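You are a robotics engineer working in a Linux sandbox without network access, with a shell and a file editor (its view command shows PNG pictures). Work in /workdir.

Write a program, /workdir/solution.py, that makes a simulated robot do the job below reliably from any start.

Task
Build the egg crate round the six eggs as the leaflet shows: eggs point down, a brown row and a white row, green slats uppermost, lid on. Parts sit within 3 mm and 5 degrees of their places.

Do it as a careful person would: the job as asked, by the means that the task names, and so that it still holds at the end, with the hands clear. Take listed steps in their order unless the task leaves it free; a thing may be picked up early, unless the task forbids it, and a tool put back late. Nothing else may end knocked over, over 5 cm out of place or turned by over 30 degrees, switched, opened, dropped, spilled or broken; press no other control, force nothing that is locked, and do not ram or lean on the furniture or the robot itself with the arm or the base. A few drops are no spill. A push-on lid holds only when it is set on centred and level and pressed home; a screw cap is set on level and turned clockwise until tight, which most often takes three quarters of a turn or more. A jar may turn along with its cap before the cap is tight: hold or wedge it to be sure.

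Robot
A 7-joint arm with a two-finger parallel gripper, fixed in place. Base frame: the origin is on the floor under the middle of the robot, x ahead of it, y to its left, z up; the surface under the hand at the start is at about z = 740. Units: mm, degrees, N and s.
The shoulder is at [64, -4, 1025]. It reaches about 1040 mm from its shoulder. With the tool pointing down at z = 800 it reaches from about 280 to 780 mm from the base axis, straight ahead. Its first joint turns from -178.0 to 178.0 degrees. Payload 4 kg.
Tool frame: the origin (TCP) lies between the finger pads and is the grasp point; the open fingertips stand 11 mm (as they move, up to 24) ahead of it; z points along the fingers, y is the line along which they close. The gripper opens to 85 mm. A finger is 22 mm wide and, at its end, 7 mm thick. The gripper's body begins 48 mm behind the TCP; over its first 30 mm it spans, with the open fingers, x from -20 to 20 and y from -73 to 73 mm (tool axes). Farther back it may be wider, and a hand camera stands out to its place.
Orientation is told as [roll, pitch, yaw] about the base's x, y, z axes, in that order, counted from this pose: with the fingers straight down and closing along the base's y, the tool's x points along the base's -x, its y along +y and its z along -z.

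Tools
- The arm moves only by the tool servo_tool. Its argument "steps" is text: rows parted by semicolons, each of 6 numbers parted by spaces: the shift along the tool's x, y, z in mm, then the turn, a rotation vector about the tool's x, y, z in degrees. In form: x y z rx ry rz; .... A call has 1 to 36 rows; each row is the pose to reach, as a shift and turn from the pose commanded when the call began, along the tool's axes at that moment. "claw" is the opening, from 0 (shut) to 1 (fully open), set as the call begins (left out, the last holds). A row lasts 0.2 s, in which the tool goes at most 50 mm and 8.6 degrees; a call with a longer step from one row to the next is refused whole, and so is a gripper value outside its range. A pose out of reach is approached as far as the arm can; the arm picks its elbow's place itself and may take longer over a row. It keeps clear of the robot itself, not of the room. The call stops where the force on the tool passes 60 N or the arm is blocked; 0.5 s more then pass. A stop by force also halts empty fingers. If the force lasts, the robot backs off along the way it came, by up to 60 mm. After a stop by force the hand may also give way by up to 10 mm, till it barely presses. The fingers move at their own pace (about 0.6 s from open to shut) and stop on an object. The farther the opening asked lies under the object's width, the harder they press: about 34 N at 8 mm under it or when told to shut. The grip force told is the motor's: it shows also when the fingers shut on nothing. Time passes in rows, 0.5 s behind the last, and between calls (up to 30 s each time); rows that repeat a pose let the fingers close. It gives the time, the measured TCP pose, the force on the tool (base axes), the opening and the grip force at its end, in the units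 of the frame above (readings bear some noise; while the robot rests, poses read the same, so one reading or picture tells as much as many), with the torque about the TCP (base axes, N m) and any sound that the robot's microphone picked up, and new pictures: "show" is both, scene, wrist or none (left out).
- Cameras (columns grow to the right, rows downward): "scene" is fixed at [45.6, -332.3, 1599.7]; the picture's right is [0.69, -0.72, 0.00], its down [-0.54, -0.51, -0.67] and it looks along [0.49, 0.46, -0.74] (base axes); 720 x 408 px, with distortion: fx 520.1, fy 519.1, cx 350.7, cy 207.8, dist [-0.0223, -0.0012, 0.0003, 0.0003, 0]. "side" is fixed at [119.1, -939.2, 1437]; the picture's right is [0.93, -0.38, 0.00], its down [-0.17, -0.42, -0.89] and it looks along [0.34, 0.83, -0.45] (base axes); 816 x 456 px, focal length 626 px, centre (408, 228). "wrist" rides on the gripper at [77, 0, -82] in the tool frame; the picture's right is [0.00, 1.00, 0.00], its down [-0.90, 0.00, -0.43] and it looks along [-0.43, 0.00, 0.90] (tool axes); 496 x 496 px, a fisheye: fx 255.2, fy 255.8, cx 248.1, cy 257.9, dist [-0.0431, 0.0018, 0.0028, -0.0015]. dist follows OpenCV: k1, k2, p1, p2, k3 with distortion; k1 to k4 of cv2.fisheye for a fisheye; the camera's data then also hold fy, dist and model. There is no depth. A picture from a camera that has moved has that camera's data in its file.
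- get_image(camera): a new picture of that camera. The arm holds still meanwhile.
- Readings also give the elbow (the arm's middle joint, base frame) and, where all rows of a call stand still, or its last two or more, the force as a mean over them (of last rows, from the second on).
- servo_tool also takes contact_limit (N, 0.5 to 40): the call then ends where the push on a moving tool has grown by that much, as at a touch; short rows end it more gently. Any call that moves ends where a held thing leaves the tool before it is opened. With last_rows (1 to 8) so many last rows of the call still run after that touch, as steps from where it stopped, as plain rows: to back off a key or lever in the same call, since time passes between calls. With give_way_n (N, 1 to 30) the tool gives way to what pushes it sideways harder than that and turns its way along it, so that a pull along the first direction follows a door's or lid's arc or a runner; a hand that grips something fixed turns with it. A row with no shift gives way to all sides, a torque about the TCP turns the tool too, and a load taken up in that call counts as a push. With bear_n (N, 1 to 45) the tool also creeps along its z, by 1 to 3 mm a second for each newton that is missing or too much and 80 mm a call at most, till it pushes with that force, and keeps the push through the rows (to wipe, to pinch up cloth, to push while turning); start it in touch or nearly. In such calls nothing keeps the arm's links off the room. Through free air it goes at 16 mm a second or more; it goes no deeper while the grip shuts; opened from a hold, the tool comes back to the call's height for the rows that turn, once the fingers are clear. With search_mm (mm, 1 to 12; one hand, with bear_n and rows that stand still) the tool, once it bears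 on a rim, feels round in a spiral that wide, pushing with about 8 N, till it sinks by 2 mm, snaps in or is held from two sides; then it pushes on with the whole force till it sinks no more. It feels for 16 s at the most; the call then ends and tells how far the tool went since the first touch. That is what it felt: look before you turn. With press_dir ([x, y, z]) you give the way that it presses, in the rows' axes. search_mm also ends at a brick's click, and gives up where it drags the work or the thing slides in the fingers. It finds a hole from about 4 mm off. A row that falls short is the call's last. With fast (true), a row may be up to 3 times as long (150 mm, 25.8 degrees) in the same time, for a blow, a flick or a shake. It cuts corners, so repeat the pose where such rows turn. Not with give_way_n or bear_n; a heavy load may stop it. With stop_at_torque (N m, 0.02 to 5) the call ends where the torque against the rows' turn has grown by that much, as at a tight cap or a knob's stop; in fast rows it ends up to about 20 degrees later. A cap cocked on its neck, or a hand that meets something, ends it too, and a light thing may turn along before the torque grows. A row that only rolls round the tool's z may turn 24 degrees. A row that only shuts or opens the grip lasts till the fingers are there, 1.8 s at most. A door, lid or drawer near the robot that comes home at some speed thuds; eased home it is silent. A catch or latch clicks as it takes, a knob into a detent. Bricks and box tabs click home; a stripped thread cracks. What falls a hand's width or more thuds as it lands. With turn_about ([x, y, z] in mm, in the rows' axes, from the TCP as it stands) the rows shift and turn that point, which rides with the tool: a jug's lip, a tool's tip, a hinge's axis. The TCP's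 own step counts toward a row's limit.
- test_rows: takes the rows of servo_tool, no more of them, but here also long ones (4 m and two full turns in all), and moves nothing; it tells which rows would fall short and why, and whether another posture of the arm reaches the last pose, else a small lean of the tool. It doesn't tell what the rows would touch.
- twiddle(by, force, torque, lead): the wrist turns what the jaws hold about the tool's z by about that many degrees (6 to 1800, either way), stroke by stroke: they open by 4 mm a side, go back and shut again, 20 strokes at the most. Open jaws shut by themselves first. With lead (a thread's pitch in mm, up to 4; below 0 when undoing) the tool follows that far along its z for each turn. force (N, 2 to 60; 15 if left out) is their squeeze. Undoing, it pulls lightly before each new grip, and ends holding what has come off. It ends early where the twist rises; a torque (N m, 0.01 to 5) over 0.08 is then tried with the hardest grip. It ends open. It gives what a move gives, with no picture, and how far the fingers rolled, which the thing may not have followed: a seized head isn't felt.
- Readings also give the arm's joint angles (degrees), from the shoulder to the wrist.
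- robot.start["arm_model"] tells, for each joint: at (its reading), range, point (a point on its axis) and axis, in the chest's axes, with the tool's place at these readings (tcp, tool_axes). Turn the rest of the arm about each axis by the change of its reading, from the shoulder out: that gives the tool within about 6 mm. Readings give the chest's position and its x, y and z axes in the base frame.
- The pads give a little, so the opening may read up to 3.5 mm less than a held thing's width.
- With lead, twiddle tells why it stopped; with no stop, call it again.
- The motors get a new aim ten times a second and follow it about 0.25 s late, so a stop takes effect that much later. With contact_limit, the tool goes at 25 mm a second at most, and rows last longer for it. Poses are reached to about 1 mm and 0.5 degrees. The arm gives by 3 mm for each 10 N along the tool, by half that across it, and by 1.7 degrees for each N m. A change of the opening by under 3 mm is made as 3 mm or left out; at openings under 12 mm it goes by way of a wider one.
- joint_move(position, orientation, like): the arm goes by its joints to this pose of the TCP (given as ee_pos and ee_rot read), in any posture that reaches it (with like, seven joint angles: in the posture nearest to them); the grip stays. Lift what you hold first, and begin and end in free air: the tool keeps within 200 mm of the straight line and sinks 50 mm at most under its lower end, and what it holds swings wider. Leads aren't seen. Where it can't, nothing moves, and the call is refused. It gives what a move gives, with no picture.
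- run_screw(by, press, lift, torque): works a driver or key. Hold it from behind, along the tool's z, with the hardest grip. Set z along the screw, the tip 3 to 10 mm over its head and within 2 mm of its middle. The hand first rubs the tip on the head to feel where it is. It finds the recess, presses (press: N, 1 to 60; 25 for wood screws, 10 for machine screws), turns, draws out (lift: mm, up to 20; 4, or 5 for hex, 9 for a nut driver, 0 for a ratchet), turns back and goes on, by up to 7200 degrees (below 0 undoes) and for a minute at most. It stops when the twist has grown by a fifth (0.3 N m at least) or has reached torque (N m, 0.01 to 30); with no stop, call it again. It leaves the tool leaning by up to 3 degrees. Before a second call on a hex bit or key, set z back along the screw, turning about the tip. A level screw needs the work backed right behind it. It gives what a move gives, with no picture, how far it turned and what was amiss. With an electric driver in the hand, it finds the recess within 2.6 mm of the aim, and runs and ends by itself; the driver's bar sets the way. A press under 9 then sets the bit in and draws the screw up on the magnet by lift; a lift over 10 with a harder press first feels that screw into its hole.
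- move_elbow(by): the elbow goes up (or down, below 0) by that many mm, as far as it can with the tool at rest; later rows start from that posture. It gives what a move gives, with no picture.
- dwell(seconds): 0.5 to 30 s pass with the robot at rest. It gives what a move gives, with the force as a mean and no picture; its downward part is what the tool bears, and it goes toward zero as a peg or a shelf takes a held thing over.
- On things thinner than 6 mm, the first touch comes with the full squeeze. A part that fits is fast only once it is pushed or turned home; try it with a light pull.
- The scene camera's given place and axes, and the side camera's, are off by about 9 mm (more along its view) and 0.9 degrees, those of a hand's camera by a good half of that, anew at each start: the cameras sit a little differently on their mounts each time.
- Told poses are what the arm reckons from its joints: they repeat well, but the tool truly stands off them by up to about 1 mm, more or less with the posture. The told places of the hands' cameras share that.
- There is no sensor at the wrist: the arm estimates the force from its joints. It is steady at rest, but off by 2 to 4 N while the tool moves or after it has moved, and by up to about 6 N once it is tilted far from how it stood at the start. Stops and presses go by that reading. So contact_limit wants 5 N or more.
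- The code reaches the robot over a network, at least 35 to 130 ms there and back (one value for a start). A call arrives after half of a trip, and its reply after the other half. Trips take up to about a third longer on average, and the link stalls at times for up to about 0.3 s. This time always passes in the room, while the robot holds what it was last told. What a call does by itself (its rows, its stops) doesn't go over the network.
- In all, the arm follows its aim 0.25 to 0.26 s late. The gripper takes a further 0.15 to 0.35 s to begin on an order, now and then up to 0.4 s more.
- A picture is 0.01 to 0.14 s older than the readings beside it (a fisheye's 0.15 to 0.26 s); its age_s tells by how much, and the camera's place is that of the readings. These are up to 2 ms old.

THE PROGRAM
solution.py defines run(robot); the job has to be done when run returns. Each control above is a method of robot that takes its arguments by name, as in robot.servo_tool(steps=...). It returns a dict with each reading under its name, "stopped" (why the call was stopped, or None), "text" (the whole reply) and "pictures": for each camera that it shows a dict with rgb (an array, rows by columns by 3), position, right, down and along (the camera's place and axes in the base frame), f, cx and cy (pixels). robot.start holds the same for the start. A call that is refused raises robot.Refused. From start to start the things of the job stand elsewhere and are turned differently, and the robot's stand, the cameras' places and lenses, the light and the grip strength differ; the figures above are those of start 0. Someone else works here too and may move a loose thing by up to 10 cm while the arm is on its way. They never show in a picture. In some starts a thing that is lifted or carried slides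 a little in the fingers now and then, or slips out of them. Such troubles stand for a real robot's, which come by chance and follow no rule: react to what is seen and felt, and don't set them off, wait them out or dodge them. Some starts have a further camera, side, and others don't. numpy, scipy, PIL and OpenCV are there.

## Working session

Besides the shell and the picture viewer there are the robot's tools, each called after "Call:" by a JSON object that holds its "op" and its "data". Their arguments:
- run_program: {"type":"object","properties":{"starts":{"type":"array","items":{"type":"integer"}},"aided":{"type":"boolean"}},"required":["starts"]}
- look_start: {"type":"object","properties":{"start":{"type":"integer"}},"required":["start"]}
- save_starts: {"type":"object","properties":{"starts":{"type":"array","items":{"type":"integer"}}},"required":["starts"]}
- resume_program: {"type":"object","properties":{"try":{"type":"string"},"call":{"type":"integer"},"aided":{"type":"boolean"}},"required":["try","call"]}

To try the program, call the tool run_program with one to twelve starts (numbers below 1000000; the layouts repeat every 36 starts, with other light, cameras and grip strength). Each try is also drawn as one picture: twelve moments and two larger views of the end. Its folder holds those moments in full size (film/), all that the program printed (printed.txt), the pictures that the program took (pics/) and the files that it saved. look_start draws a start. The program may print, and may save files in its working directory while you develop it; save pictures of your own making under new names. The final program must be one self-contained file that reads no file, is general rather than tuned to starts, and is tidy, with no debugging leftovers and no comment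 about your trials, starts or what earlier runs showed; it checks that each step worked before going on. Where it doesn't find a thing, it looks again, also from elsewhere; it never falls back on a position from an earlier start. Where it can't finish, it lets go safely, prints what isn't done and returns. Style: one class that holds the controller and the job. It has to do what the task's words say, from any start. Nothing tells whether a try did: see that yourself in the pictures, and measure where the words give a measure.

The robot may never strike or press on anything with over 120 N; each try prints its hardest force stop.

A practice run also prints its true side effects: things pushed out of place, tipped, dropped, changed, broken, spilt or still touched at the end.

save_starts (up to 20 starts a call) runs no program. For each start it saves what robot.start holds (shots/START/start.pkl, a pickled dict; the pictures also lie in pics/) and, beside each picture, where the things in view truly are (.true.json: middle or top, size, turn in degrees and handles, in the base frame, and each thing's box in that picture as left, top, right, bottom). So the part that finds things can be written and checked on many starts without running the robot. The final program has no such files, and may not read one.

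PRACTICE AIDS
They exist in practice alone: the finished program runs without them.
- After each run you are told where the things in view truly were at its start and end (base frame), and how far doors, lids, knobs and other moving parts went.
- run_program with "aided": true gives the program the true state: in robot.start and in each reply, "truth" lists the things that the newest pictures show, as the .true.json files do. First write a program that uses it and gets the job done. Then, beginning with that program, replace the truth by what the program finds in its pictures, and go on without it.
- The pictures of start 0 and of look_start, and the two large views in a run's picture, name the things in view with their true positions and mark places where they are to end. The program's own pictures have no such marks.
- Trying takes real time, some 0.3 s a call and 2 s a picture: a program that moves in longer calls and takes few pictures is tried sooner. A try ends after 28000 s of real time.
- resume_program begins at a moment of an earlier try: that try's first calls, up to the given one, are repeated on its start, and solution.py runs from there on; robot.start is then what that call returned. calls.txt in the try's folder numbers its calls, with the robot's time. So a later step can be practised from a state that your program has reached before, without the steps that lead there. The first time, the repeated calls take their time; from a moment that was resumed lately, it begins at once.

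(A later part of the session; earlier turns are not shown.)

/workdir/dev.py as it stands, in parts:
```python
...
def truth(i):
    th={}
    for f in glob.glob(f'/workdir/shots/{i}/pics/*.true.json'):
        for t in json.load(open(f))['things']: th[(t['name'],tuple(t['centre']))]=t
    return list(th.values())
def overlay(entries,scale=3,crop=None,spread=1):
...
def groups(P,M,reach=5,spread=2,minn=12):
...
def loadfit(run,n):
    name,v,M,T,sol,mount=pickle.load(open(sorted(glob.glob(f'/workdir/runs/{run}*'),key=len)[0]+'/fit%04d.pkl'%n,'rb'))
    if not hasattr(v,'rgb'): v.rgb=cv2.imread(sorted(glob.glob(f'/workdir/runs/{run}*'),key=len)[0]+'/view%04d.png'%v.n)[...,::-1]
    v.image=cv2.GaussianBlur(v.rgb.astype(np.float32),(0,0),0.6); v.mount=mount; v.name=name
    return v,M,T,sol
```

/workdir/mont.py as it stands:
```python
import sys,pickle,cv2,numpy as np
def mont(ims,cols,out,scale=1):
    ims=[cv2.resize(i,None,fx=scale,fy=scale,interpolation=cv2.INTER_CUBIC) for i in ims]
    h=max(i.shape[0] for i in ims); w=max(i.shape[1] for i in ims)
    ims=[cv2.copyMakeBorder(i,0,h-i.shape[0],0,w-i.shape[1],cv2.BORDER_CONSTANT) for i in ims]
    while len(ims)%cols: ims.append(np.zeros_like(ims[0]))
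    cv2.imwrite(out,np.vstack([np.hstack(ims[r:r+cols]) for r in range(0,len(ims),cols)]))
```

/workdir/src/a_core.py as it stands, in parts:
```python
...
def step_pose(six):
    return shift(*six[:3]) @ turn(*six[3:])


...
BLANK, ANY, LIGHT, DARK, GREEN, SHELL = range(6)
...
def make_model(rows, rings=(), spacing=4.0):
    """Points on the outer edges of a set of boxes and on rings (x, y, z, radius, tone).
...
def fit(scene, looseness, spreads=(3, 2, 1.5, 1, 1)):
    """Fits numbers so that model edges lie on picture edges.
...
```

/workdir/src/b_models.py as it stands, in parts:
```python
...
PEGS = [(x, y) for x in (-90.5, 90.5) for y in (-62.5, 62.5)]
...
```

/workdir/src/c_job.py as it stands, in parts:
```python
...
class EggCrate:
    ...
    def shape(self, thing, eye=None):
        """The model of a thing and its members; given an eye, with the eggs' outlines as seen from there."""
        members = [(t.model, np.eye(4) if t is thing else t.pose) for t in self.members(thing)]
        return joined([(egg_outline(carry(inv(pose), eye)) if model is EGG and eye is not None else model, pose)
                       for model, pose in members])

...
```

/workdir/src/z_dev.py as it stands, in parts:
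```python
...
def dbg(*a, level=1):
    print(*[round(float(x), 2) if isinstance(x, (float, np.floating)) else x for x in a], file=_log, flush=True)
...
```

View /workdir/v/m.png

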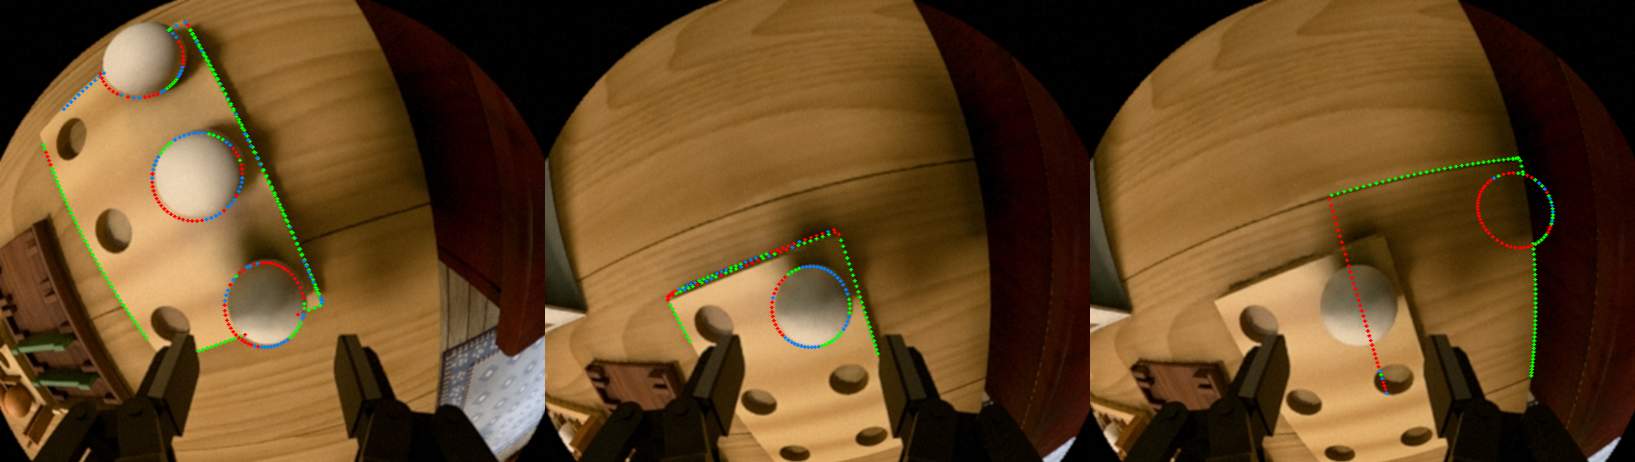

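```bash
cd /workdir && cat > u1.py <<'E'
from dev import *
import re
P=[]
for run in ['013_start0','013_start2','013_start5','013_start6','013_start7','013_start12','013_start14']:
    for l in open(f'runs/{run}/dbg.txt'):
        m=re.match(r'\s+fit (\d+) view (\d+) egg tray',l)
        if m: P.append((run,int(m.group(1))))
print(len(P))
import sys
for R,X,Y,H,NX,NY in [(13,106,66,12,76,38),(13,105,67,12,76,38)]:
    M=make_model([(-X,X,-Y,Y,0,H,ANY)],[(x,y,H,R,ANY) for x in (-NX,0,NX) for y in (-NY,NY)])
    Q=[];sh=[]
    for run,n in P[::2]:
        v,M0,T,sol=loadfit(run,n)
        eggs=[(Record(low=M0.low[1:]-3,high=M0.high[1:]+3),T)]
        r=fit(lambda x:[(v,M,T@step_pose(x),sol+eggs)],(4,4,.5,.1,.1,2),(4,3,2,1.5,1,1))
        Q.append((v,T@step_pose(r.numbers),sol+eggs)); sh.append(r.shares[0])
    print(R,X,Y,np.mean(sh)); groups(Q,M)
E
python3 u1.py
```

```text
75
13 106 66 0.6260607068501655
   ('ring',) 760 out -1.40 up 1.47 mad 1.17
   ('x', 25.0, 12.0) 63 out -1.21 up -0.03 mad 0.35
   ('x', 51.0, 12.0) 34 out -2.21 up 1.68 mad 0.61
   ('x', 66.0, 0.0) 485 out -0.05 up -0.41 mad 0.45
   ('x', 66.0, 12.0) 2132 out -0.01 up 0.03 mad 0.15
   ('y', 106.0, 0.0) 254 out 0.08 up 0.05 mad 1.25
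   ('y', 106.0, 12.0) 1051 out 0.00 up 0.12 mad 0.14
   ('y', 13.0, 12.0) 35 out -1.41 up 0.21 mad 0.41
   ('y', 63.0, 12.0) 42 out -0.27 up 1.82 mad 0.76
   ('y', 89.0, 12.0) 29 out 0.37 up -0.96 mad 2.72
   ('z', 106.0, 66.0) 61 out -0.99 up -0.71 mad 0.76
13 105 67 0.49825771105140504
   ('ring',) 762 out -0.78 up 1.09 mad 1.53
   ('x', 25.0, 12.0) 62 out -0.63 up -1.54 mad 0.64
   ('x', 51.0, 12.0) 35 out -1.69 up 1.44 mad 0.83
   ('x', 67.0, 0.0) 468 out -0.15 up -4.53 mad 0.48
   ('x', 67.0, 12.0) 2135 out 0.03 up -0.80 mad 0.37
   ('y', 105.0, 0.0) 294 out -0.03 up 0.28 mad 1.45
   ('y', 105.0, 12.0) 1037 out -0.02 up 0.03 mad 0.14
   ('y', 13.0, 12.0) 36 out 0.00 up -0.23 mad 0.37
   ('y', 63.0, 12.0) 50 out -0.51 up 3.06 mad 1.33
   ('y', 89.0, 12.0) 32 out -1.41 up -2.33 mad 1.78
   ('z', 105.0, 67.0) 64 out -0.75 up -0.84 mad 0.52
```

```bash
cd /workdir && sed -i 's/for R,X,Y,H,NX,NY in .*/for R,X,Y,H,NX,NY in [(15,106,66,12,76,38),(14.3,106,66,12,76,38)]:/' u1.py && cat >> u1.py <<'E'
mont([overlay([(v,M,T,s)],1.2,(0,0,496,420)) for v,T,s in Q[1:13:2]],3,'v/m.png')
E
python3 u1.py
```

```text
75
15 106 66 0.636047781186447
   ('ring',) 1127 out -0.09 up 2.07 mad 1.03
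   ('x', 23.0, 12.0) 67 out 0.70 up 0.12 mad 0.27
   ('x', 53.0, 12.0) 45 out -1.70 up -0.25 mad 0.23
   ('x', 66.0, 0.0) 486 out -0.07 up -1.18 mad 0.59
   ('x', 66.0, 12.0) 2129 out -0.01 up 0.04 mad 0.14
   ('y', 106.0, 0.0) 269 out -0.04 up 0.52 mad 1.31
   ('y', 106.0, 12.0) 1058 out -0.01 up 0.07 mad 0.14
   ('y', 15.0, 12.0) 38 out 0.58 up 0.11 mad 0.47
   ('y', 61.0, 12.0) 53 out 0.68 up -0.20 mad 0.67
   ('y', 91.0, 12.0) 30 out -1.45 up 0.05 mad 0.20
   ('z', 106.0, 66.0) 64 out -0.52 up -0.74 mad 0.53
14.3 106 66 0.6553446322644149
   ('ring',) 1075 out -0.75 up 1.88 mad 0.97
   ('x', 66.0, 0.0) 480 out -0.05 up -5.94 mad 0.50
   ('x', 66.0, 12.0) 2130 out -0.00 up 0.03 mad 0.14
   ('y', 106.0, 0.0) 269 out 0.05 up 0.06 mad 0.91
   ('y', 106.0, 12.0) 1056 out -0.01 up 0.10 mad 0.14
   ('y', 14.3, 12.0) 38 out -0.08 up 0.14 mad 0.38
   ('y', 61.7, 12.0) 50 out -0.03 up -0.20 mad 1.31
   ('y', 90.3, 12.0) 30 out -2.07 up 0.15 mad 0.30
   ('z', 106.0, 66.0) 65 out -0.52 up -0.72 mad 0.49
```

View /workdir/v/m.png

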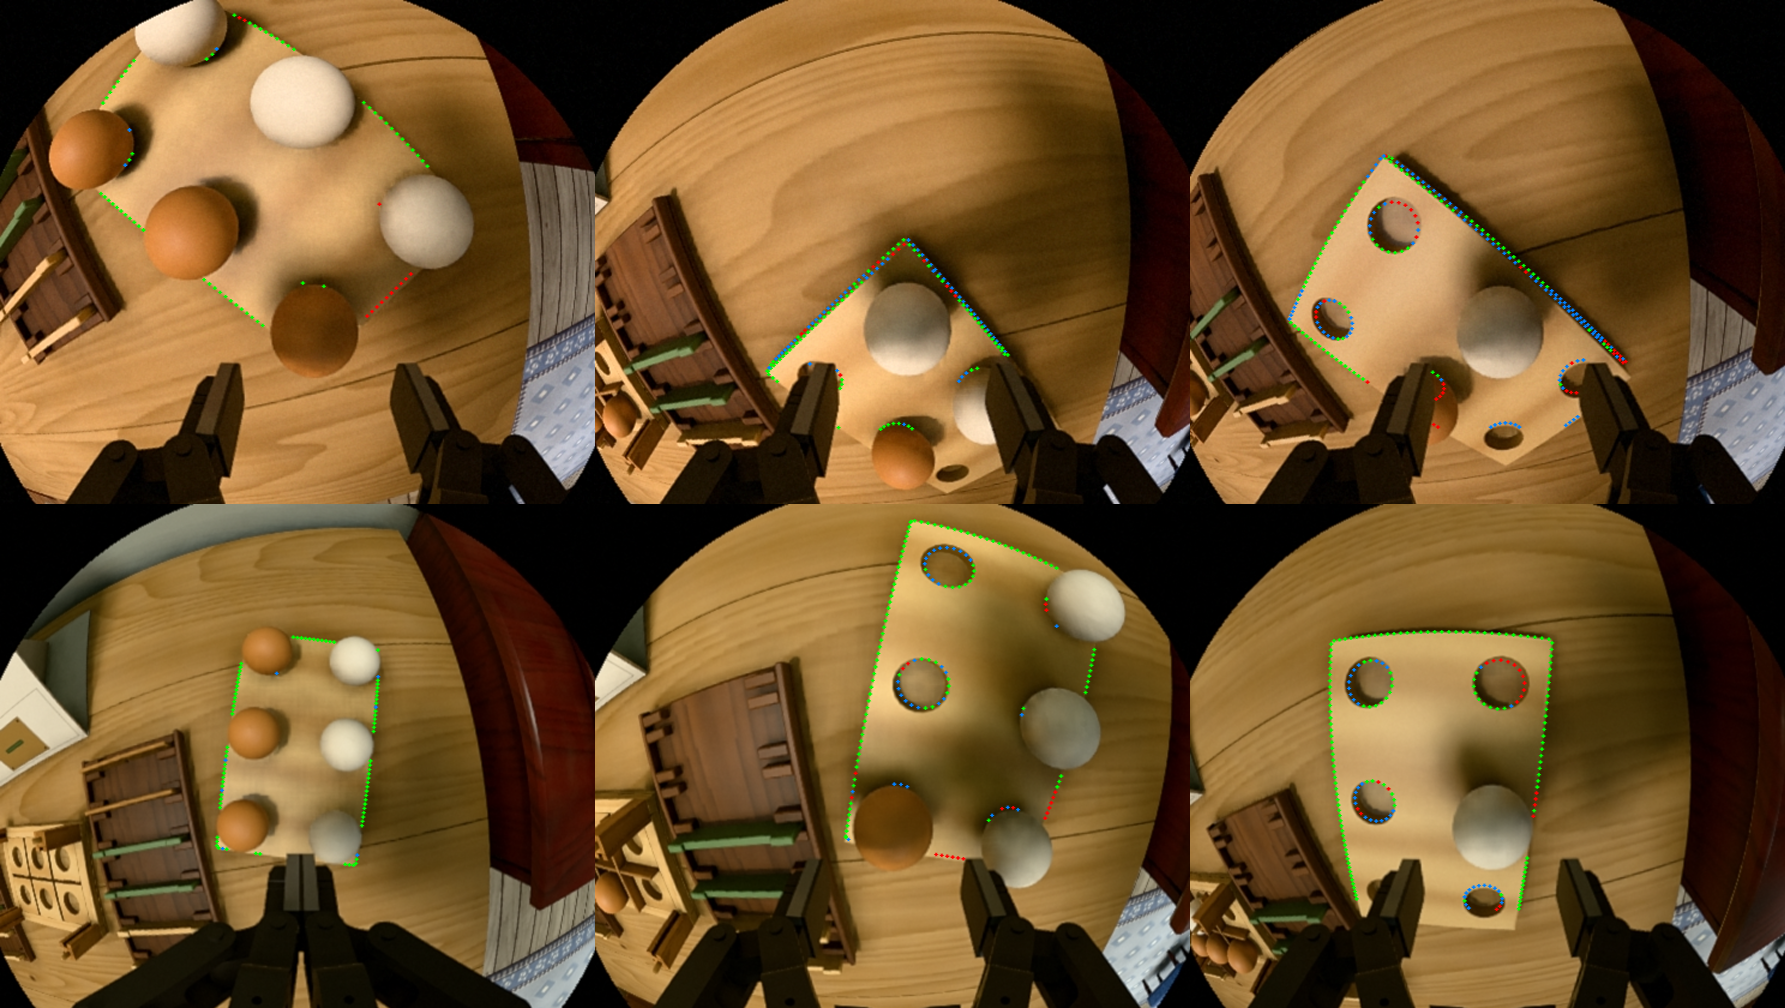

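```bash
cd /workdir && cat > u1.py <<'E'
from dev import *
import re
P=[]
for run in ['013_start0','013_start2','013_start5','013_start6','013_start7','013_start12','013_start14']:
    for l in open(f'runs/{run}/dbg.txt'):
        m=re.match(r'\s+fit (\d+) view (\d+) egg tray',l)
        if m: P.append((run,int(m.group(1))))
L=[loadfit(*p) for p in P[::2]]
for R,X,Y,H,NX,NY in [(14.5,104,64,15,76,38),(14.5,104,65,14,76,38),(15,104,65,15,76,38),(15,103,64,16,76,38),(15,105,65,14,76,38)]:
    M=make_model([(-X,X,-Y,Y,0,H,ANY)],[(x,y,H,R,ANY) for x in (-NX,0,NX) for y in (-NY,NY)])
    Q=[];sh=[]
    for v,M0,T,sol in L:
        eggs=[(Record(low=M0.low[1:]-4,high=M0.high[1:]+4),T)]
        r=fit(lambda x:[(v,M,T@step_pose(x),sol+eggs)],(4,4,.5,.1,.1,2),(4,3,2,1.5,1,1))
        Q.append((v,T@step_pose(r.numbers),sol+eggs)); sh.append(r.shares[0])
    print(R,X,Y,H,np.mean(sh)); groups(Q,M,minn=100)
E
python3 u1.py; python3 - <<'E'
from dev import *
print([t for t in truth(1) if 'egg' not in t['name']][:20])
E
```

```text
14.5 104 64 15 0.6266869471004695
   ('ring',) 1100 out -0.47 up 0.74 mad 0.43
   ('x', 64.0, 0.0) 488 out -0.01 up 2.25 mad 0.38
   ('x', 64.0, 15.0) 1938 out 0.04 up 0.47 mad 0.26
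   ('y', 104.0, 0.0) 263 out -0.07 up 1.78 mad 0.24
   ('y', 104.0, 15.0) 972 out -0.03 up 0.19 mad 0.11
14.5 104 65 14 0.6825021246073423
   ('ring',) 1127 out -0.53 up 1.40 mad 0.79
   ('x', 65.0, 0.0) 488 out -0.06 up 1.14 mad 0.62
   ('x', 65.0, 14.0) 1973 out 0.03 up 0.12 mad 0.12
   ('y', 104.0, 0.0) 261 out -0.25 up 3.75 mad 0.30
   ('y', 104.0, 14.0) 973 out -0.03 up 0.11 mad 0.12
15 104 65 15 0.733473863540008
   ('ring',) 1017 out -0.03 up 0.83 mad 0.56
   ('x', 65.0, 0.0) 487 out -0.10 up 1.50 mad 0.39
   ('x', 65.0, 15.0) 1966 out -0.04 up -0.04 mad 0.12
   ('y', 104.0, 0.0) 264 out -0.16 up 2.44 mad 0.28
   ('y', 104.0, 15.0) 967 out 0.00 up 0.21 mad 0.13
15 103 64 16 0.6964828957985864
   ('ring',) 1015 out -0.04 up 0.23 mad 0.26
   ('x', 64.0, 0.0) 433 out -0.18 up 2.55 mad 0.39
   ('x', 64.0, 16.0) 1958 out 0.06 up 0.22 mad 0.16
   ('y', 103.0, 0.0) 266 out 0.02 up 0.63 mad 0.21
   ('y', 103.0, 16.0) 978 out 0.27 up 1.41 mad 0.35
15 105 65 14 0.7299090648173728
   ('ring',) 1007 out -0.11 up 0.96 mad 0.49
   ('x', 65.0, 0.0) 486 out -0.06 up 2.43 mad 0.50
   ('x', 65.0, 14.0) 1963 out 0.02 up 0.09 mad 0.12
   ('y', 105.0, 0.0) 262 out -0.40 up 4.55 mad 0.26
   ('y', 105.0, 14.0) 982 out -0.02 up 0.17 mad 0.12
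[{'name': 'long slat', 'centre': [575.0, 456.0, 763.0], 'size': [165.0, 6.0, 30.0], 'yaw': -83.0, 'tilt': 0, 'foot_top_z': [748.0, 778.0], 'box': [408, 108, 439, 152]}, {'name': 'short slat', 'centre': [505.0, 52.0, 763.0], 'size': [109.0, 6.0, 30.0], 'yaw': -98.0, 'tilt': 0, 'foot_top_z': [748.0, 778.0], 'box': [287, 198, 324, 231]}, {'name': 'long slat', 'centre': [618.0, 461.0, 763.0], 'size': [165.0, 6.0, 30.0], 'yaw': -83.0, 'tilt': 0, 'foot_top_z': [748.0, 778.0], 'box': [423, 114, 453, 159]}, {'name': 'short slat', 'centre': [549.0, 46.0, 763.0], 'size': [109.0, 6.0, 30.0], 'yaw': -98.0, 'tilt': 0, 'foot_top_z': [748.0, 778.0], 'box': [299, 209, 335, 242]}, {'name': 'long slat', 'centre': [662.0, 466.0, 763.0], 'size': [165.0, 6.0, 30.0], 'yaw': -83.0, 'tilt': 0, 'foot_top_z': [748.0, 778.0], 'box': [439, 120, 467, 166]}, {'name': 'short slat', 'centre': [592.0, 40.0, 763.0], 'size': [109.0, 6.0, 30.0], 'yaw': -98.0, 'tilt': 0, 'foot_top_z': [748.0, 778.0], 'box': [312, 220, 348, 254]}, {'name': 'long slat', 'centre': [706.0, 472.0, 763.0], 'size': [165.0, 6.0, 30.0], 'yaw': -83.0, 'tilt': 0, 'foot_top_z': [748.0, 778.0], 'box': [454, 127, 482, 173]}, {'name': 'short slat', 'centre': [636.0, 35.0, 763.0], 'size': [109.0, 6.0, 30.0], 'yaw': -98.0, 'tilt': 0, 'foot_top_z': [748.0, 778.0], 'box': [325, 232, 362, 268]}, {'name': 'long divider', 'centre': [749.0, 477.0, 762.0], 'size': [166.0, 4.0, 28.0], 'yaw': -83.0, 'tilt': 0, 'foot_top_z': [748.0, 776.0], 'box': [470, 134, 498, 180]}, {'name': 'cross divider', 'centre': [679.0, 29.0, 762.0], 'size': [110.0, 4.0, 28.0], 'yaw': -98.0, 'tilt': 0, 'foot_top_z': [748.0, 776.0], 'box': [339, 245, 375, 280]}, {'name': 'cross divider', 'centre': [723.0, 23.0, 762.0], 'size': [110.0, 4.0, 28.0], 'yaw': -98.0, 'tilt': 0, 'foot_top_z':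 [748.0, 776.0], 'box': [353, 258, 390, 294]}]
```

```bash
cd /workdir && sed -i 's/for R,X,Y,H,NX,NY in .*/for R,X,Y,H,NX,NY in [(15,103,65,16,76,38),(15,103,65,17,76,38),(15,102,64,17,76,38),(15,102,64,18,76,38),(15,103,64.5,17,76,38)]:/' u1.py && python3 u1.py
```

```text
15 103 65 16 0.6867434941231485
   ('ring',) 1002 out -0.01 up 0.89 mad 0.55
   ('x', 65.0, 0.0) 488 out -0.22 up 2.11 mad 0.39
   ('x', 65.0, 16.0) 1988 out -0.07 up -0.33 mad 0.18
   ('y', 103.0, 0.0) 269 out -0.02 up 0.73 mad 0.23
   ('y', 103.0, 16.0) 969 out 0.44 up 1.97 mad 0.73
15 103 65 17 0.574571263209405
   ('ring',) 980 out -0.04 up 0.11 mad 0.43
   ('x', 65.0, 0.0) 435 out -0.52 up 3.85 mad 0.43
   ('x', 65.0, 17.0) 2002 out -0.03 up -1.08 mad 0.38
   ('y', 103.0, 0.0) 274 out 0.08 up -0.25 mad 0.18
   ('y', 103.0, 17.0) 956 out 0.15 up 0.80 mad 0.43
15 102 64 17 0.7099299681792379
   ('ring',) 1002 out -0.04 up -0.02 mad 0.21
   ('x', 64.0, 0.0) 455 out -0.23 up 2.08 mad 0.39
   ('x', 64.0, 17.0) 1933 out 0.05 up 0.08 mad 0.12
   ('y', 102.0, 0.0) 271 out -0.04 up 0.28 mad 0.19
   ('y', 102.0, 17.0) 963 out 0.58 up 2.32 mad 0.83
15 102 64 18 0.7161886614679149
   ('ring',) 987 out -0.03 up -0.13 mad 0.26
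   ('x', 64.0, 0.0) 429 out -0.46 up 2.95 mad 0.42
   ('x', 64.0, 18.0) 1946 out 0.00 up -0.07 mad 0.10
   ('y', 102.0, 0.0) 279 out -0.02 up -0.24 mad 0.18
   ('y', 102.0, 18.0) 959 out 0.57 up 1.94 mad 0.68
15 103 64.5 17 0.729460835559561
   ('ring',) 996 out -0.02 up 0.30 mad 0.30
   ('x', 64.5, 0.0) 435 out -0.44 up 3.26 mad 0.37
   ('x', 64.5, 17.0) 1977 out -0.06 up -0.19 mad 0.12
   ('y', 103.0, 0.0) 275 out 0.04 up -0.02 mad 0.19
   ('y', 103.0, 17.0) 965 out 0.35 up 1.42 mad 0.42
```

```bash
cd /workdir && sed -i 's/for R,X,Y,H,NX,NY in .*/for R,X,Y,H,NX,NY in [(15,102,64,18,76,38)]:/; s/(x,y,H,R,ANY)/(x,y,H,R,LIGHT)/' u1.py && cat >> u1.py <<'E'
print(np.round(sh,2))
mont([overlay([(v,M,T,s)],1.2,(0,0,496,420)) for v,T,s in [Q[i] for i in np.argsort(sh)[[0,2,4,6,20,30]]]],3,'v/m.png')
E
python3 u1.py
```

```text
15 102 64 18 0.7121659126919032
   ('ring',) 956 out -0.03 up -0.15 mad 0.24
   ('x', 64.0, 0.0) 428 out -0.42 up 2.74 mad 0.38
   ('x', 64.0, 18.0) 1945 out 0.00 up -0.07 mad 0.10
   ('y', 102.0, 0.0) 281 out -0.01 up -0.32 mad 0.20
   ('y', 102.0, 18.0) 957 out 0.58 up 1.93 mad 0.61
[0.85 0.66 0.5  0.68 0.69 0.69 0.68 0.92 0.71 0.75 0.55 0.82 0.88 0.69 0.76 0.66 0.82 0.85 0.75 0.63 0.65 0.55 0.82 0.81 0.76 0.8  0.54 0.85 0.75 0.73 0.82 0.24 0.85
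 0.61 0.72 0.5  0.81 0.7 ]
```

View /workdir/v/m.png

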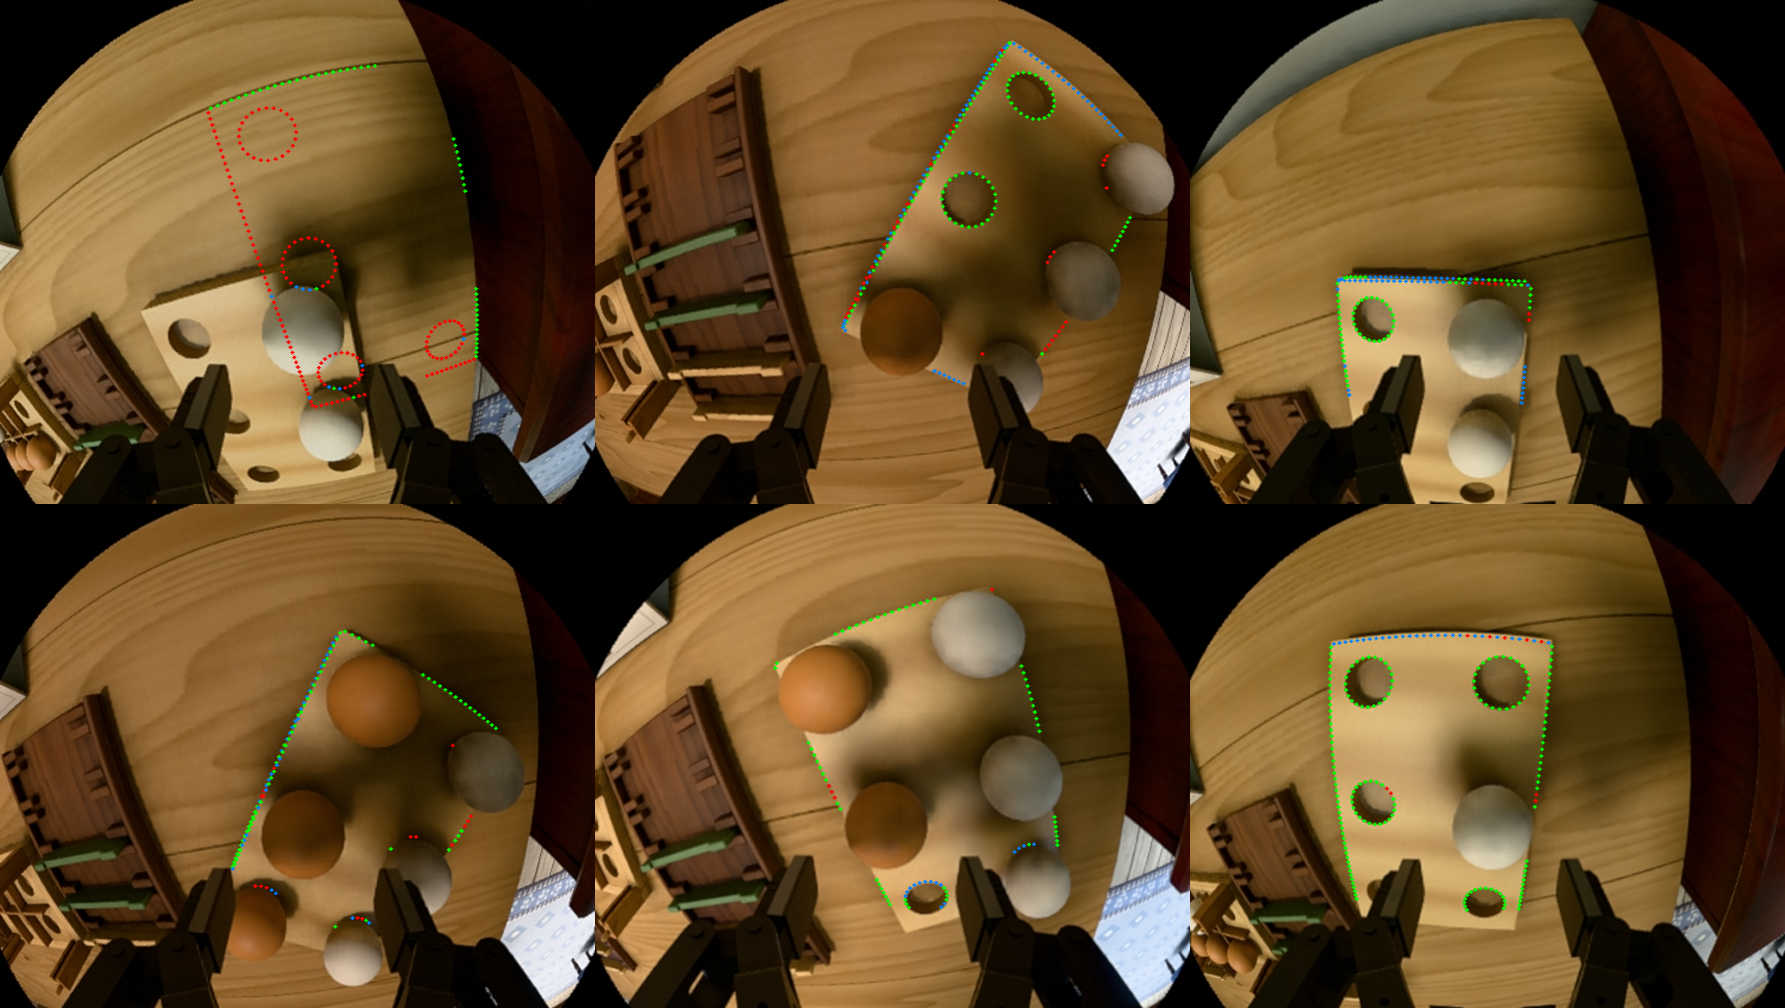

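```bash
cd /workdir && sed -i 's/for R,X,Y,H,NX,NY in .*/for R,X,Y,H,NX,NY in [(15,103,64,18,76,38),(15,104,64,18,76,38),(15,103.5,64,17.5,76,38)]:/' u1.py && python3 u1.py | grep -v '^ 0\|^\['; python3 - <<'E'
import json,glob
for f in glob.glob('/workdir/shots/14/pics/*.true.json'):
    for t in json.load(open(f))['things']:
        if 'lid' in t['name']: print(t)
E
grep -h -E 'GRIP lid|SLIDE lid' runs/01[23]_start*/dbg.txt | paste - - - | head -20
```

```text
15 103 64 18 0.7812487027404245
   ('ring',) 940 out -0.01 up -0.10 mad 0.26
   ('x', 64.0, 0.0) 434 out -0.47 up 2.91 mad 0.39
   ('x', 64.0, 18.0) 1971 out -0.01 up -0.11 mad 0.11
   ('y', 103.0, 0.0) 271 out 0.02 up -0.42 mad 0.21
   ('y', 103.0, 18.0) 968 out 0.11 up 0.37 mad 0.25
15 104 64 18 0.8418496985586277
   ('ring',) 926 out -0.03 up -0.22 mad 0.14
   ('x', 64.0, 0.0) 434 out -0.38 up 2.41 mad 0.39
   ('x', 64.0, 18.0) 1965 out 0.01 up -0.05 mad 0.10
   ('y', 104.0, 0.0) 278 out 0.10 up -1.10 mad 0.23
   ('y', 104.0, 18.0) 980 out 0.00 up -0.13 mad 0.09
15 103.5 64 17.5 0.8305072725399221
   ('ring',) 940 out -0.01 up -0.07 mad 0.21
   ('x', 64.0, 0.0) 435 out -0.40 up 2.73 mad 0.37
   ('x', 64.0, 17.5) 1959 out 0.01 up -0.04 mad 0.11
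   ('y', 103.5, 0.0) 270 out 0.04 up -0.30 mad 0.23
   ('y', 103.5, 17.5) 970 out 0.09 up 0.20 mad 0.14
GRIP lid 55 40 0	GRIP lid 55 40 0	GRIP lid 35 10 0
GRIP lid 35 35 0	GRIP lid (40, 15, 0)	SLIDE lid (np.float64(-188.86017458402375), 12)
GRIP lid 20 5 0	GRIP lid (55, 40, 0)	SLIDE lid (np.float64(-276.19831276528873), 12)
GRIP lid 25 0 0	GRIP lid (55, 45, 0)	SLIDE lid (np.float64(-261.64997568265176), 12)
GRIP lid 25 0 0	GRIP lid (55, 50, 0)	SLIDE lid (np.float64(-266.3402036822497), 12)
GRIP lid (50, 20, 0)	SLIDE lid (np.float64(-256.1174475130507), 12)	GRIP lid 25 0 0
GRIP lid 25 10 0	GRIP lid (45, 25, 0)	SLIDE lid (np.float64(-181.53647543973557), 12)
GRIP lid 25 0 0	GRIP lid (40, 30, 0)	SLIDE lid (np.float64(-182.6635483416203), 12)
GRIP lid 25 0 0		
```

```bash
cd /workdir && ls runs/013_start14/film; tail -12 runs/013_start14/calls.txt | cut -c1-250
```

```text
00_0s.png
01_28s.png
02_64s.png
03_104s.png
04_133s.png
05_171s.png
06_217s.png
07_272s.png
08_337s.png
09_448s.png
10_557s.png
11_612s.png
342 586.4 s servo_tool
343 586.5 s get_image
344 592.4 s servo_tool
345 592.5 s get_image
346 597.2 s servo_tool
347 599.0 s servo_tool
348 606.7 s servo_tool
349 608.7 s servo_tool
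350 610.9 s servo_tool
351 610.9 s get_image
352 612.0 s servo_tool
353 612.1 s get_image
```

```bash
cd /workdir && python3 - <<'E'
from dev import *
a=cv2.imread('runs/013_start14/film/11_612s.png'); print(a.shape)
b=overlay([loadfit('013_start14',169)],1.2,(0,0,496,420))
h=b.shape[0]; a=cv2.resize(a,None,fx=h/a.shape[0],fy=h/a.shape[0])
cv2.imwrite('v/m.png',np.hstack([a[:h],b[:a.shape[0]]]))
for i in range(24):
    print(i,[(t['centre'],t['yaw'],t['size']) for t in truth(i) if 'lid' in t['name']])
E
```

```text
(400, 640, 3)
0 []
1 []
2 []
3 []
4 []
5 []
6 []
7 []
8 []
9 []
10 []
11 []
12 []
13 []
14 []
15 []
16 []
17 []
18 []
19 []
20 []
21 []
22 []
23 []
```

View /workdir/v/m.png

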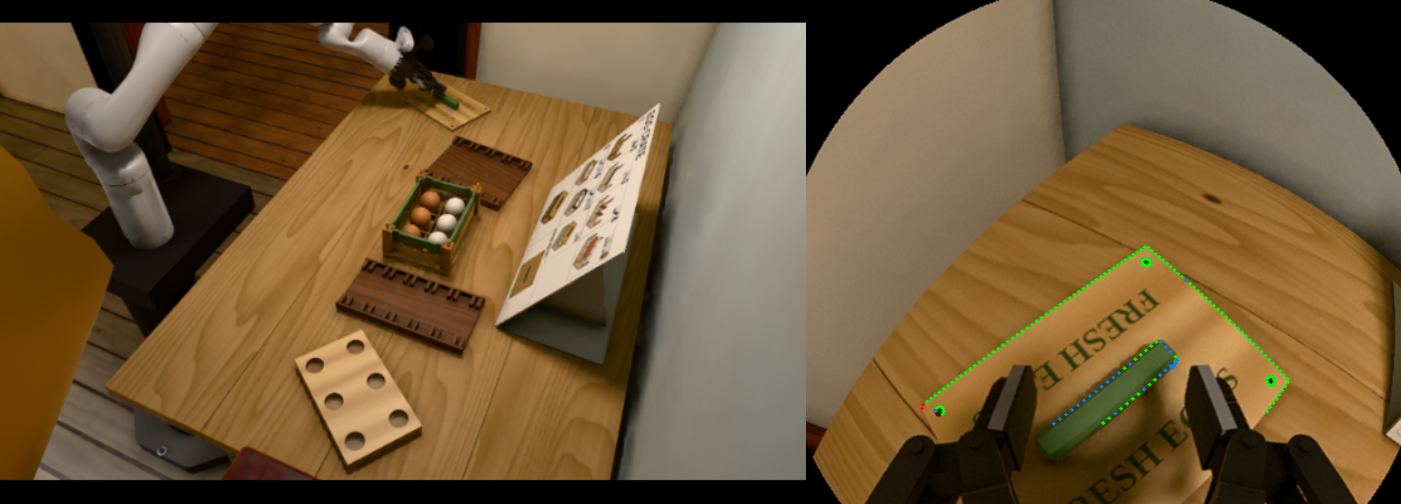

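```bash
cd /workdir && cat > u2.py <<'E'
from dev import *
import re
print(set(t['name'] for i in range(24) for t in truth(i)))
for i in range(24):
    print(i,[(t['centre'],t['yaw'],t['size']) for t in truth(i) if not any(k in t['name'] for k in ('slat','divider',' egg','frame'))],end='; ')
P=[]
for run in ['013_start0','013_start2','013_start5','013_start6','013_start7','013_start12','013_start14','012_start13','012_start22']:
    for l in open(f'runs/{run}/dbg.txt'):
        m=re.match(r'\s+fit (\d+) view (\d+) lid .* share (\S+)/(\d+)',l)
        if m and float(m.group(3))>0.6: P.append((run,int(m.group(1))))
L=[loadfit(*p) for p in P]; print(len(L))
for rows in ([(-45,45,-8,8,8,26,GREEN)],[(-45,45,-8,8,8,30,GREEN)],[(-45,45,-7,7,8,32,GREEN)],[(-45,45,-8,8,8,34,GREEN)]):
    M=make_model([(-102, 102, -74, 74, 0, 8, ANY)]+rows,[(x, y, 8, 3.2, LIGHT) for x, y in PEGS],spacing=3)
    print(rows); groups([(v,T,s) for v,_,T,s in L],M,minn=40)
E
python3 u2.py
```

```text
{'white egg', 'egg crate frame', 'long divider', 'short slat', 'cross divider', 'brown egg', 'long slat'}
0 []; 1 []; 2 []; 3 []; 4 []; 5 []; 6 []; 7 []; 8 []; 9 []; 10 []; 11 []; 12 []; 13 []; 14 []; 15 []; 16 []; 17 []; 18 []; 19 []; 20 []; 21 []; 22 []; 23 []; 51
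[(-45, 45, -8, 8, 8, 26, 4)]
   ('ring',) 990 out -0.06 up 0.42 mad 0.23
   ('x', 74.0, 0.0) 198 out -0.27 up -1.63 mad 0.15
   ('x', 74.0, 8.0) 4659 out -0.12 up 0.15 mad 0.13
   ('x', 8.0, 26.0) 2081 out 0.19 up -1.82 mad 0.38
   ('y', 102.0, 8.0) 2870 out -0.17 up 0.21 mad 0.12
   ('y', 45.0, 26.0) 310 out -0.07 up 1.53 mad 0.44
   ('y', 87.3, 8.0) 125 out 0.29 up -0.10 mad 0.16
   ('y', 93.7, 8.0) 121 out -0.11 up 0.24 mad 0.21
   ('z', 45.0, 8.0) 120 out -0.80 up -0.74 mad 0.41
[(-45, 45, -8, 8, 8, 30, 4)]
   ('ring',) 990 out -0.06 up 0.42 mad 0.23
   ('x', 74.0, 0.0) 198 out -0.27 up -1.63 mad 0.15
   ('x', 74.0, 8.0) 4659 out -0.12 up 0.15 mad 0.13
   ('x', 8.0, 30.0) 2017 out 0.18 up -5.75 mad 0.38
   ('y', 102.0, 8.0) 2870 out -0.17 up 0.21 mad 0.12
   ('y', 45.0, 30.0) 285 out -0.13 up -1.97 mad 0.37
   ('y', 87.3, 8.0) 125 out 0.29 up -0.10 mad 0.16
   ('y', 93.7, 8.0) 121 out -0.11 up 0.24 mad 0.21
   ('z', 45.0, 8.0) 136 out -0.71 up -0.94 mad 0.51
[(-45, 45, -7, 7, 8, 32, 4)]
   ('ring',) 990 out -0.06 up 0.42 mad 0.23
   ('x', 7.0, 32.0) 2127 out 1.12 up -7.31 mad 0.37
   ('x', 74.0, 0.0) 198 out -0.27 up -1.63 mad 0.15
   ('x', 74.0, 8.0) 4659 out -0.12 up 0.15 mad 0.13
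   ('y', 102.0, 8.0) 2870 out -0.17 up 0.21 mad 0.12
   ('y', 45.0, 32.0) 304 out -0.18 up -3.77 mad 0.39
   ('y', 87.3, 8.0) 125 out 0.29 up -0.10 mad 0.16
   ('y', 93.7, 8.0) 121 out -0.11 up 0.24 mad 0.21
   ('z', 45.0, 7.0) 156 out -0.26 up -0.25 mad 0.58
[(-45, 45, -8, 8, 8, 34, 4)]
   ('ring',) 990 out -0.06 up 0.42 mad 0.23
   ('x', 74.0, 0.0) 198 out -0.27 up -1.63 mad 0.15
   ('x', 74.0, 8.0) 4659 out -0.12 up 0.15 mad 0.13
   ('x', 8.0, 34.0) 1966 out 0.18 up -9.40 mad 0.38
   ('y', 102.0, 8.0) 2870 out -0.17 up 0.21 mad 0.12
   ('y', 45.0, 34.0) 254 out -0.15 up -5.67 mad 0.33
   ('y', 87.3, 8.0) 125 out 0.29 up -0.10 mad 0.16
   ('y', 93.7, 8.0) 121 out -0.11 up 0.24 mad 0.21
   ('z', 45.0, 8.0) 165 out -0.45 up -1.07 mad 0.61
```

```bash
cd /workdir && for s in 2 5 12; do grep -A40 '===== lid' runs/013_start$s/dbg.txt | grep -E 'work|wiggled|down|on top|pressed|TRUTH|fit .* lid' | cut -c1-330; echo; done; grep -h -E 'LEFT lid' runs/01*/dbg.txt
```

```text
  fit 174 view 105 lid [ 0.29 -0.4   0.42  0.    0.02  0.03] share 0.95/137
  fit 175 view 106 lid [-0.98  0.03 -0.89  0.01 -0.01 -0.17] share 0.95/268
  fit 176 view 107 lid [ 1.11 -0.02 -0.09  0.   -0.    0.02] share 0.98/161
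  TRUTH short slat off [ 42.37 445.05   1.16] tilt 0 w 16.0 t 673.3
  fit 177 view 108 lid [-0.46 -0.02  0.47  0.02  0.1  -0.19] share 0.78/148
  TRUTH short slat off [-42.34   0.   -72.94] tilt 0 w 16.0 t 679.6
  fit 179 view 109 lid [-0.    0.01  0.07 -0.03  0.02 -0.06] share 0.89/148
  TRUTH egg crate frame off [  1.    -1.34 -76.77] tilt 0 w 16.0 t 681.7
  fit 180 view 110 lid [ 0.21 -0.01  0.   -0.04  0.18 -0.05] share 0.83/148
work 12.0 at [-0.79 -0.09  0.27 -0.04  0.2  -0.25] F [0.5, -1.6, -0.4] [0.09, -0.01, -0.06]
work 8.3 at [-0.29 -0.02  0.2  -0.04  0.2  -0.25] F [1.1, -0.5, -0.5] [-0.04, 0.08, 0.08]
work 7.5 at [-0.29 -0.02  0.57 -0.04  0.2  -0.25] F [1.1, -0.6, -0.6] [-0.04, 0.07, 0.09]
down [-0.58  0.15 -0.01 -0.04  0.3  -0.25] [-0.2, -3.5, 2.6]
on top [ 0.36 -0.13 -7.49 -0.1  -0.    0.05] [-2.5, -3.0, 9.9]
pressed [ 0.47 -0.04 -7.49 -0.4   0.1   0.05] [-6.4, -5.1, 24.8] time_s: 698.3 | ee_pos: [653.1, 235.6, 874.8] | ee_rot: [0.4, 0.1, -97.7] | ft_force: [-6.4, -5.1, 24.8] | mean force: [-6.15, -4.87, 23.75] | torque: [0.14, 0.29, 0.06] | grip_width: 0.0 | grasp_force: 21.8 | joint angles: [3.5, 62.7, -54.2, 52.8, 47.0, 81.9, 38.1

  fit 169 view 101 lid [ 0.02  0.64 -0.18 -0.01 -0.01  0.04] share 0.99/162
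  TRUTH short slat off [-69.91 358.33   3.59] tilt 0 w 16.0 t 583.7
  fit 170 view 102 lid [ 0.02  0.12  0.53  0.12 -0.01  0.27] share 0.82/149
  TRUTH short slat off [-42.09  -0.   -72.88] tilt 0 w 16.0 t 589.5
  fit 172 view 103 lid [-0.21  0.07 -0.07 -0.04 -0.03 -0.06] share 0.95/152
  TRUTH egg crate frame off [  1.26  -0.4  -76.09] tilt 0 w 16.0 t 591.5
  fit 173 view 104 lid [ 0.16  0.02 -0.2  -0.11  0.2  -0.05] share 0.94/151
work 12.0 at [-0.26  0.03  0.12  0.15  0.05 -0.24] F [0.4, -0.2, -2.0] [0.01, 0.29, 0.14]
work 8.1 at [ 0.22 -0.21  0.18  0.06 -0.05 -0.1 ] F [-0.1, 0.3, -1.9] [-0.1, 0.24, -0.03]
work 7.5 at [-0.09 -0.13 -0.1   0.06 -0.05 -0.2 ] F [0.0, 0.3, -1.8] [-0.11, 0.27, -0.03]
down [-0.42 -0.17 -0.66  0.06  0.15 -0.1 ] [1.1, 1.2, 2.7]
on top [-0.14 -0.19 -7.81  0.   -0.1   0.12] [-4.4, -2.4, 11.8]
pressed [-0.    0.09 -7.71 -0.3  -0.    0.12] [-8.4, -4.5, 24.8] time_s: 607.8 | ee_pos: [607.8, 231.4, 875.0] | ee_rot: [0.3, 0.0, -96.9] | ft_force: [-8.4, -4.5, 24.8] | mean force: [-8.46, -4.53, 23.91] | torque: [-0.06, 0.16, 0.03] | grip_width: 0.0 | grasp_force: 21.9 | joint angles: [9.8, 50.2, -28.1, 66.4, 23.1, 68.5, 45.

  fit 169 view 102 lid [ 0.96  2.31 -0.48  0.   -0.02  0.13] share 0.74/149
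  fit 170 view 103 lid [-0.28 -0.13 -0.46  0.   -0.    0.05] share 0.51/268
  fit 171 view 103 lid [ 0.07  0.18 -0.96  0.01 -0.02  0.01] share 0.93/272
  fit 172 view 104 lid [ 1.19 -0.03  0.28  0.    0.01  0.03] share 0.95/167
  TRUTH short slat off [ 79.32 428.23   2.15] tilt 0 w 16.1 t 639.0
  fit 173 view 105 lid [-0.6   0.19 -0.1   0.1  -0.26 -0.  ] share 0.75/153
  TRUTH short slat off [-41.53   0.48 -73.8 ] tilt 0 w 16.1 t 645.2
  fit 175 view 106 lid [ 0.01 -0.02  0.17  0.01  0.01 -0.01] share 0.88/153
  TRUTH egg crate frame off [  1.52  -0.48 -77.25] tilt 0 w 16.1 t 647.3
  fit 176 view 107 lid [ 0.08 -0.04 -0.01  0.03  0.04 -0.  ] share 0.87/148
work 12.0 at [ 0.02  0.25 -0.29  0.14  0.09  0.01] F [-0.2, 0.8, -1.1] [-0.23, 0.2, 0.07]
work 7.7 at [0.12 0.17 0.1  0.05 0.09 0.05] F [-1.0, -1.0, -1.1] [0.0, 0.06, 0.3]
work 7.5 at [0.13 0.31 0.21 0.14 0.09 0.11] F [-0.8, -0.9, -0.9] [-0.05, 0.08, 0.31]
down [ 0.08  0.18  0.09  0.05 -0.01  0.05] [-2.4, -0.9, 3.8]
on top [ 0.12  0.32 -6.64 -0.3   0.   -0.03] [-2.7, -3.1, 10.1]
pressed [ 0.2   0.53 -6.54 -0.6  -0.1  -0.03] [-5.6, -4.6, 24.9] time_s: 663.7 | ee_pos: [633.4, 235.1, 874.9] | ee_rot: [0.6, -0.1, -82.6] | ft_force: [-5.6, -4.6, 24.9] | mean force: [-5.91, -4.77, 23.8] | torque: [0.32, 0.19, 0.07] | grip_width: 0.0 | grasp_force: 16.9 | joint angles: [8.4, 54.5, -33.6, 59.5, 28.4, 72.8, 59.0

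LEFT lid [ 0.06 -0.    5.47 -0.02  3.86  0.13] 0.51 144
LEFT lid [-0.63  0.1  -1.72  0.04  0.06  0.14] 0.96 134
LEFT lid [-1.57  0.39 -1.66 -0.08  0.31  0.02] 0.98 129
```

```bash
cd /workdir && python3 - <<'E'
from dev import *
import re
ims=[]
for run in ['013_start2','013_start5']:
    ns=[int(m.group(1)) for l in open(f'runs/{run}/dbg.txt') for m in [re.match(r'\s+fit (\d+) view (\d+) lid',l)] if m]
    for n in ns[-4:-1]:
        ims.append(overlay([loadfit(run,n)],2,(100,130,400,400)))
mont(ims,3,'v/m.png')
E
```

```text
(no output)
```

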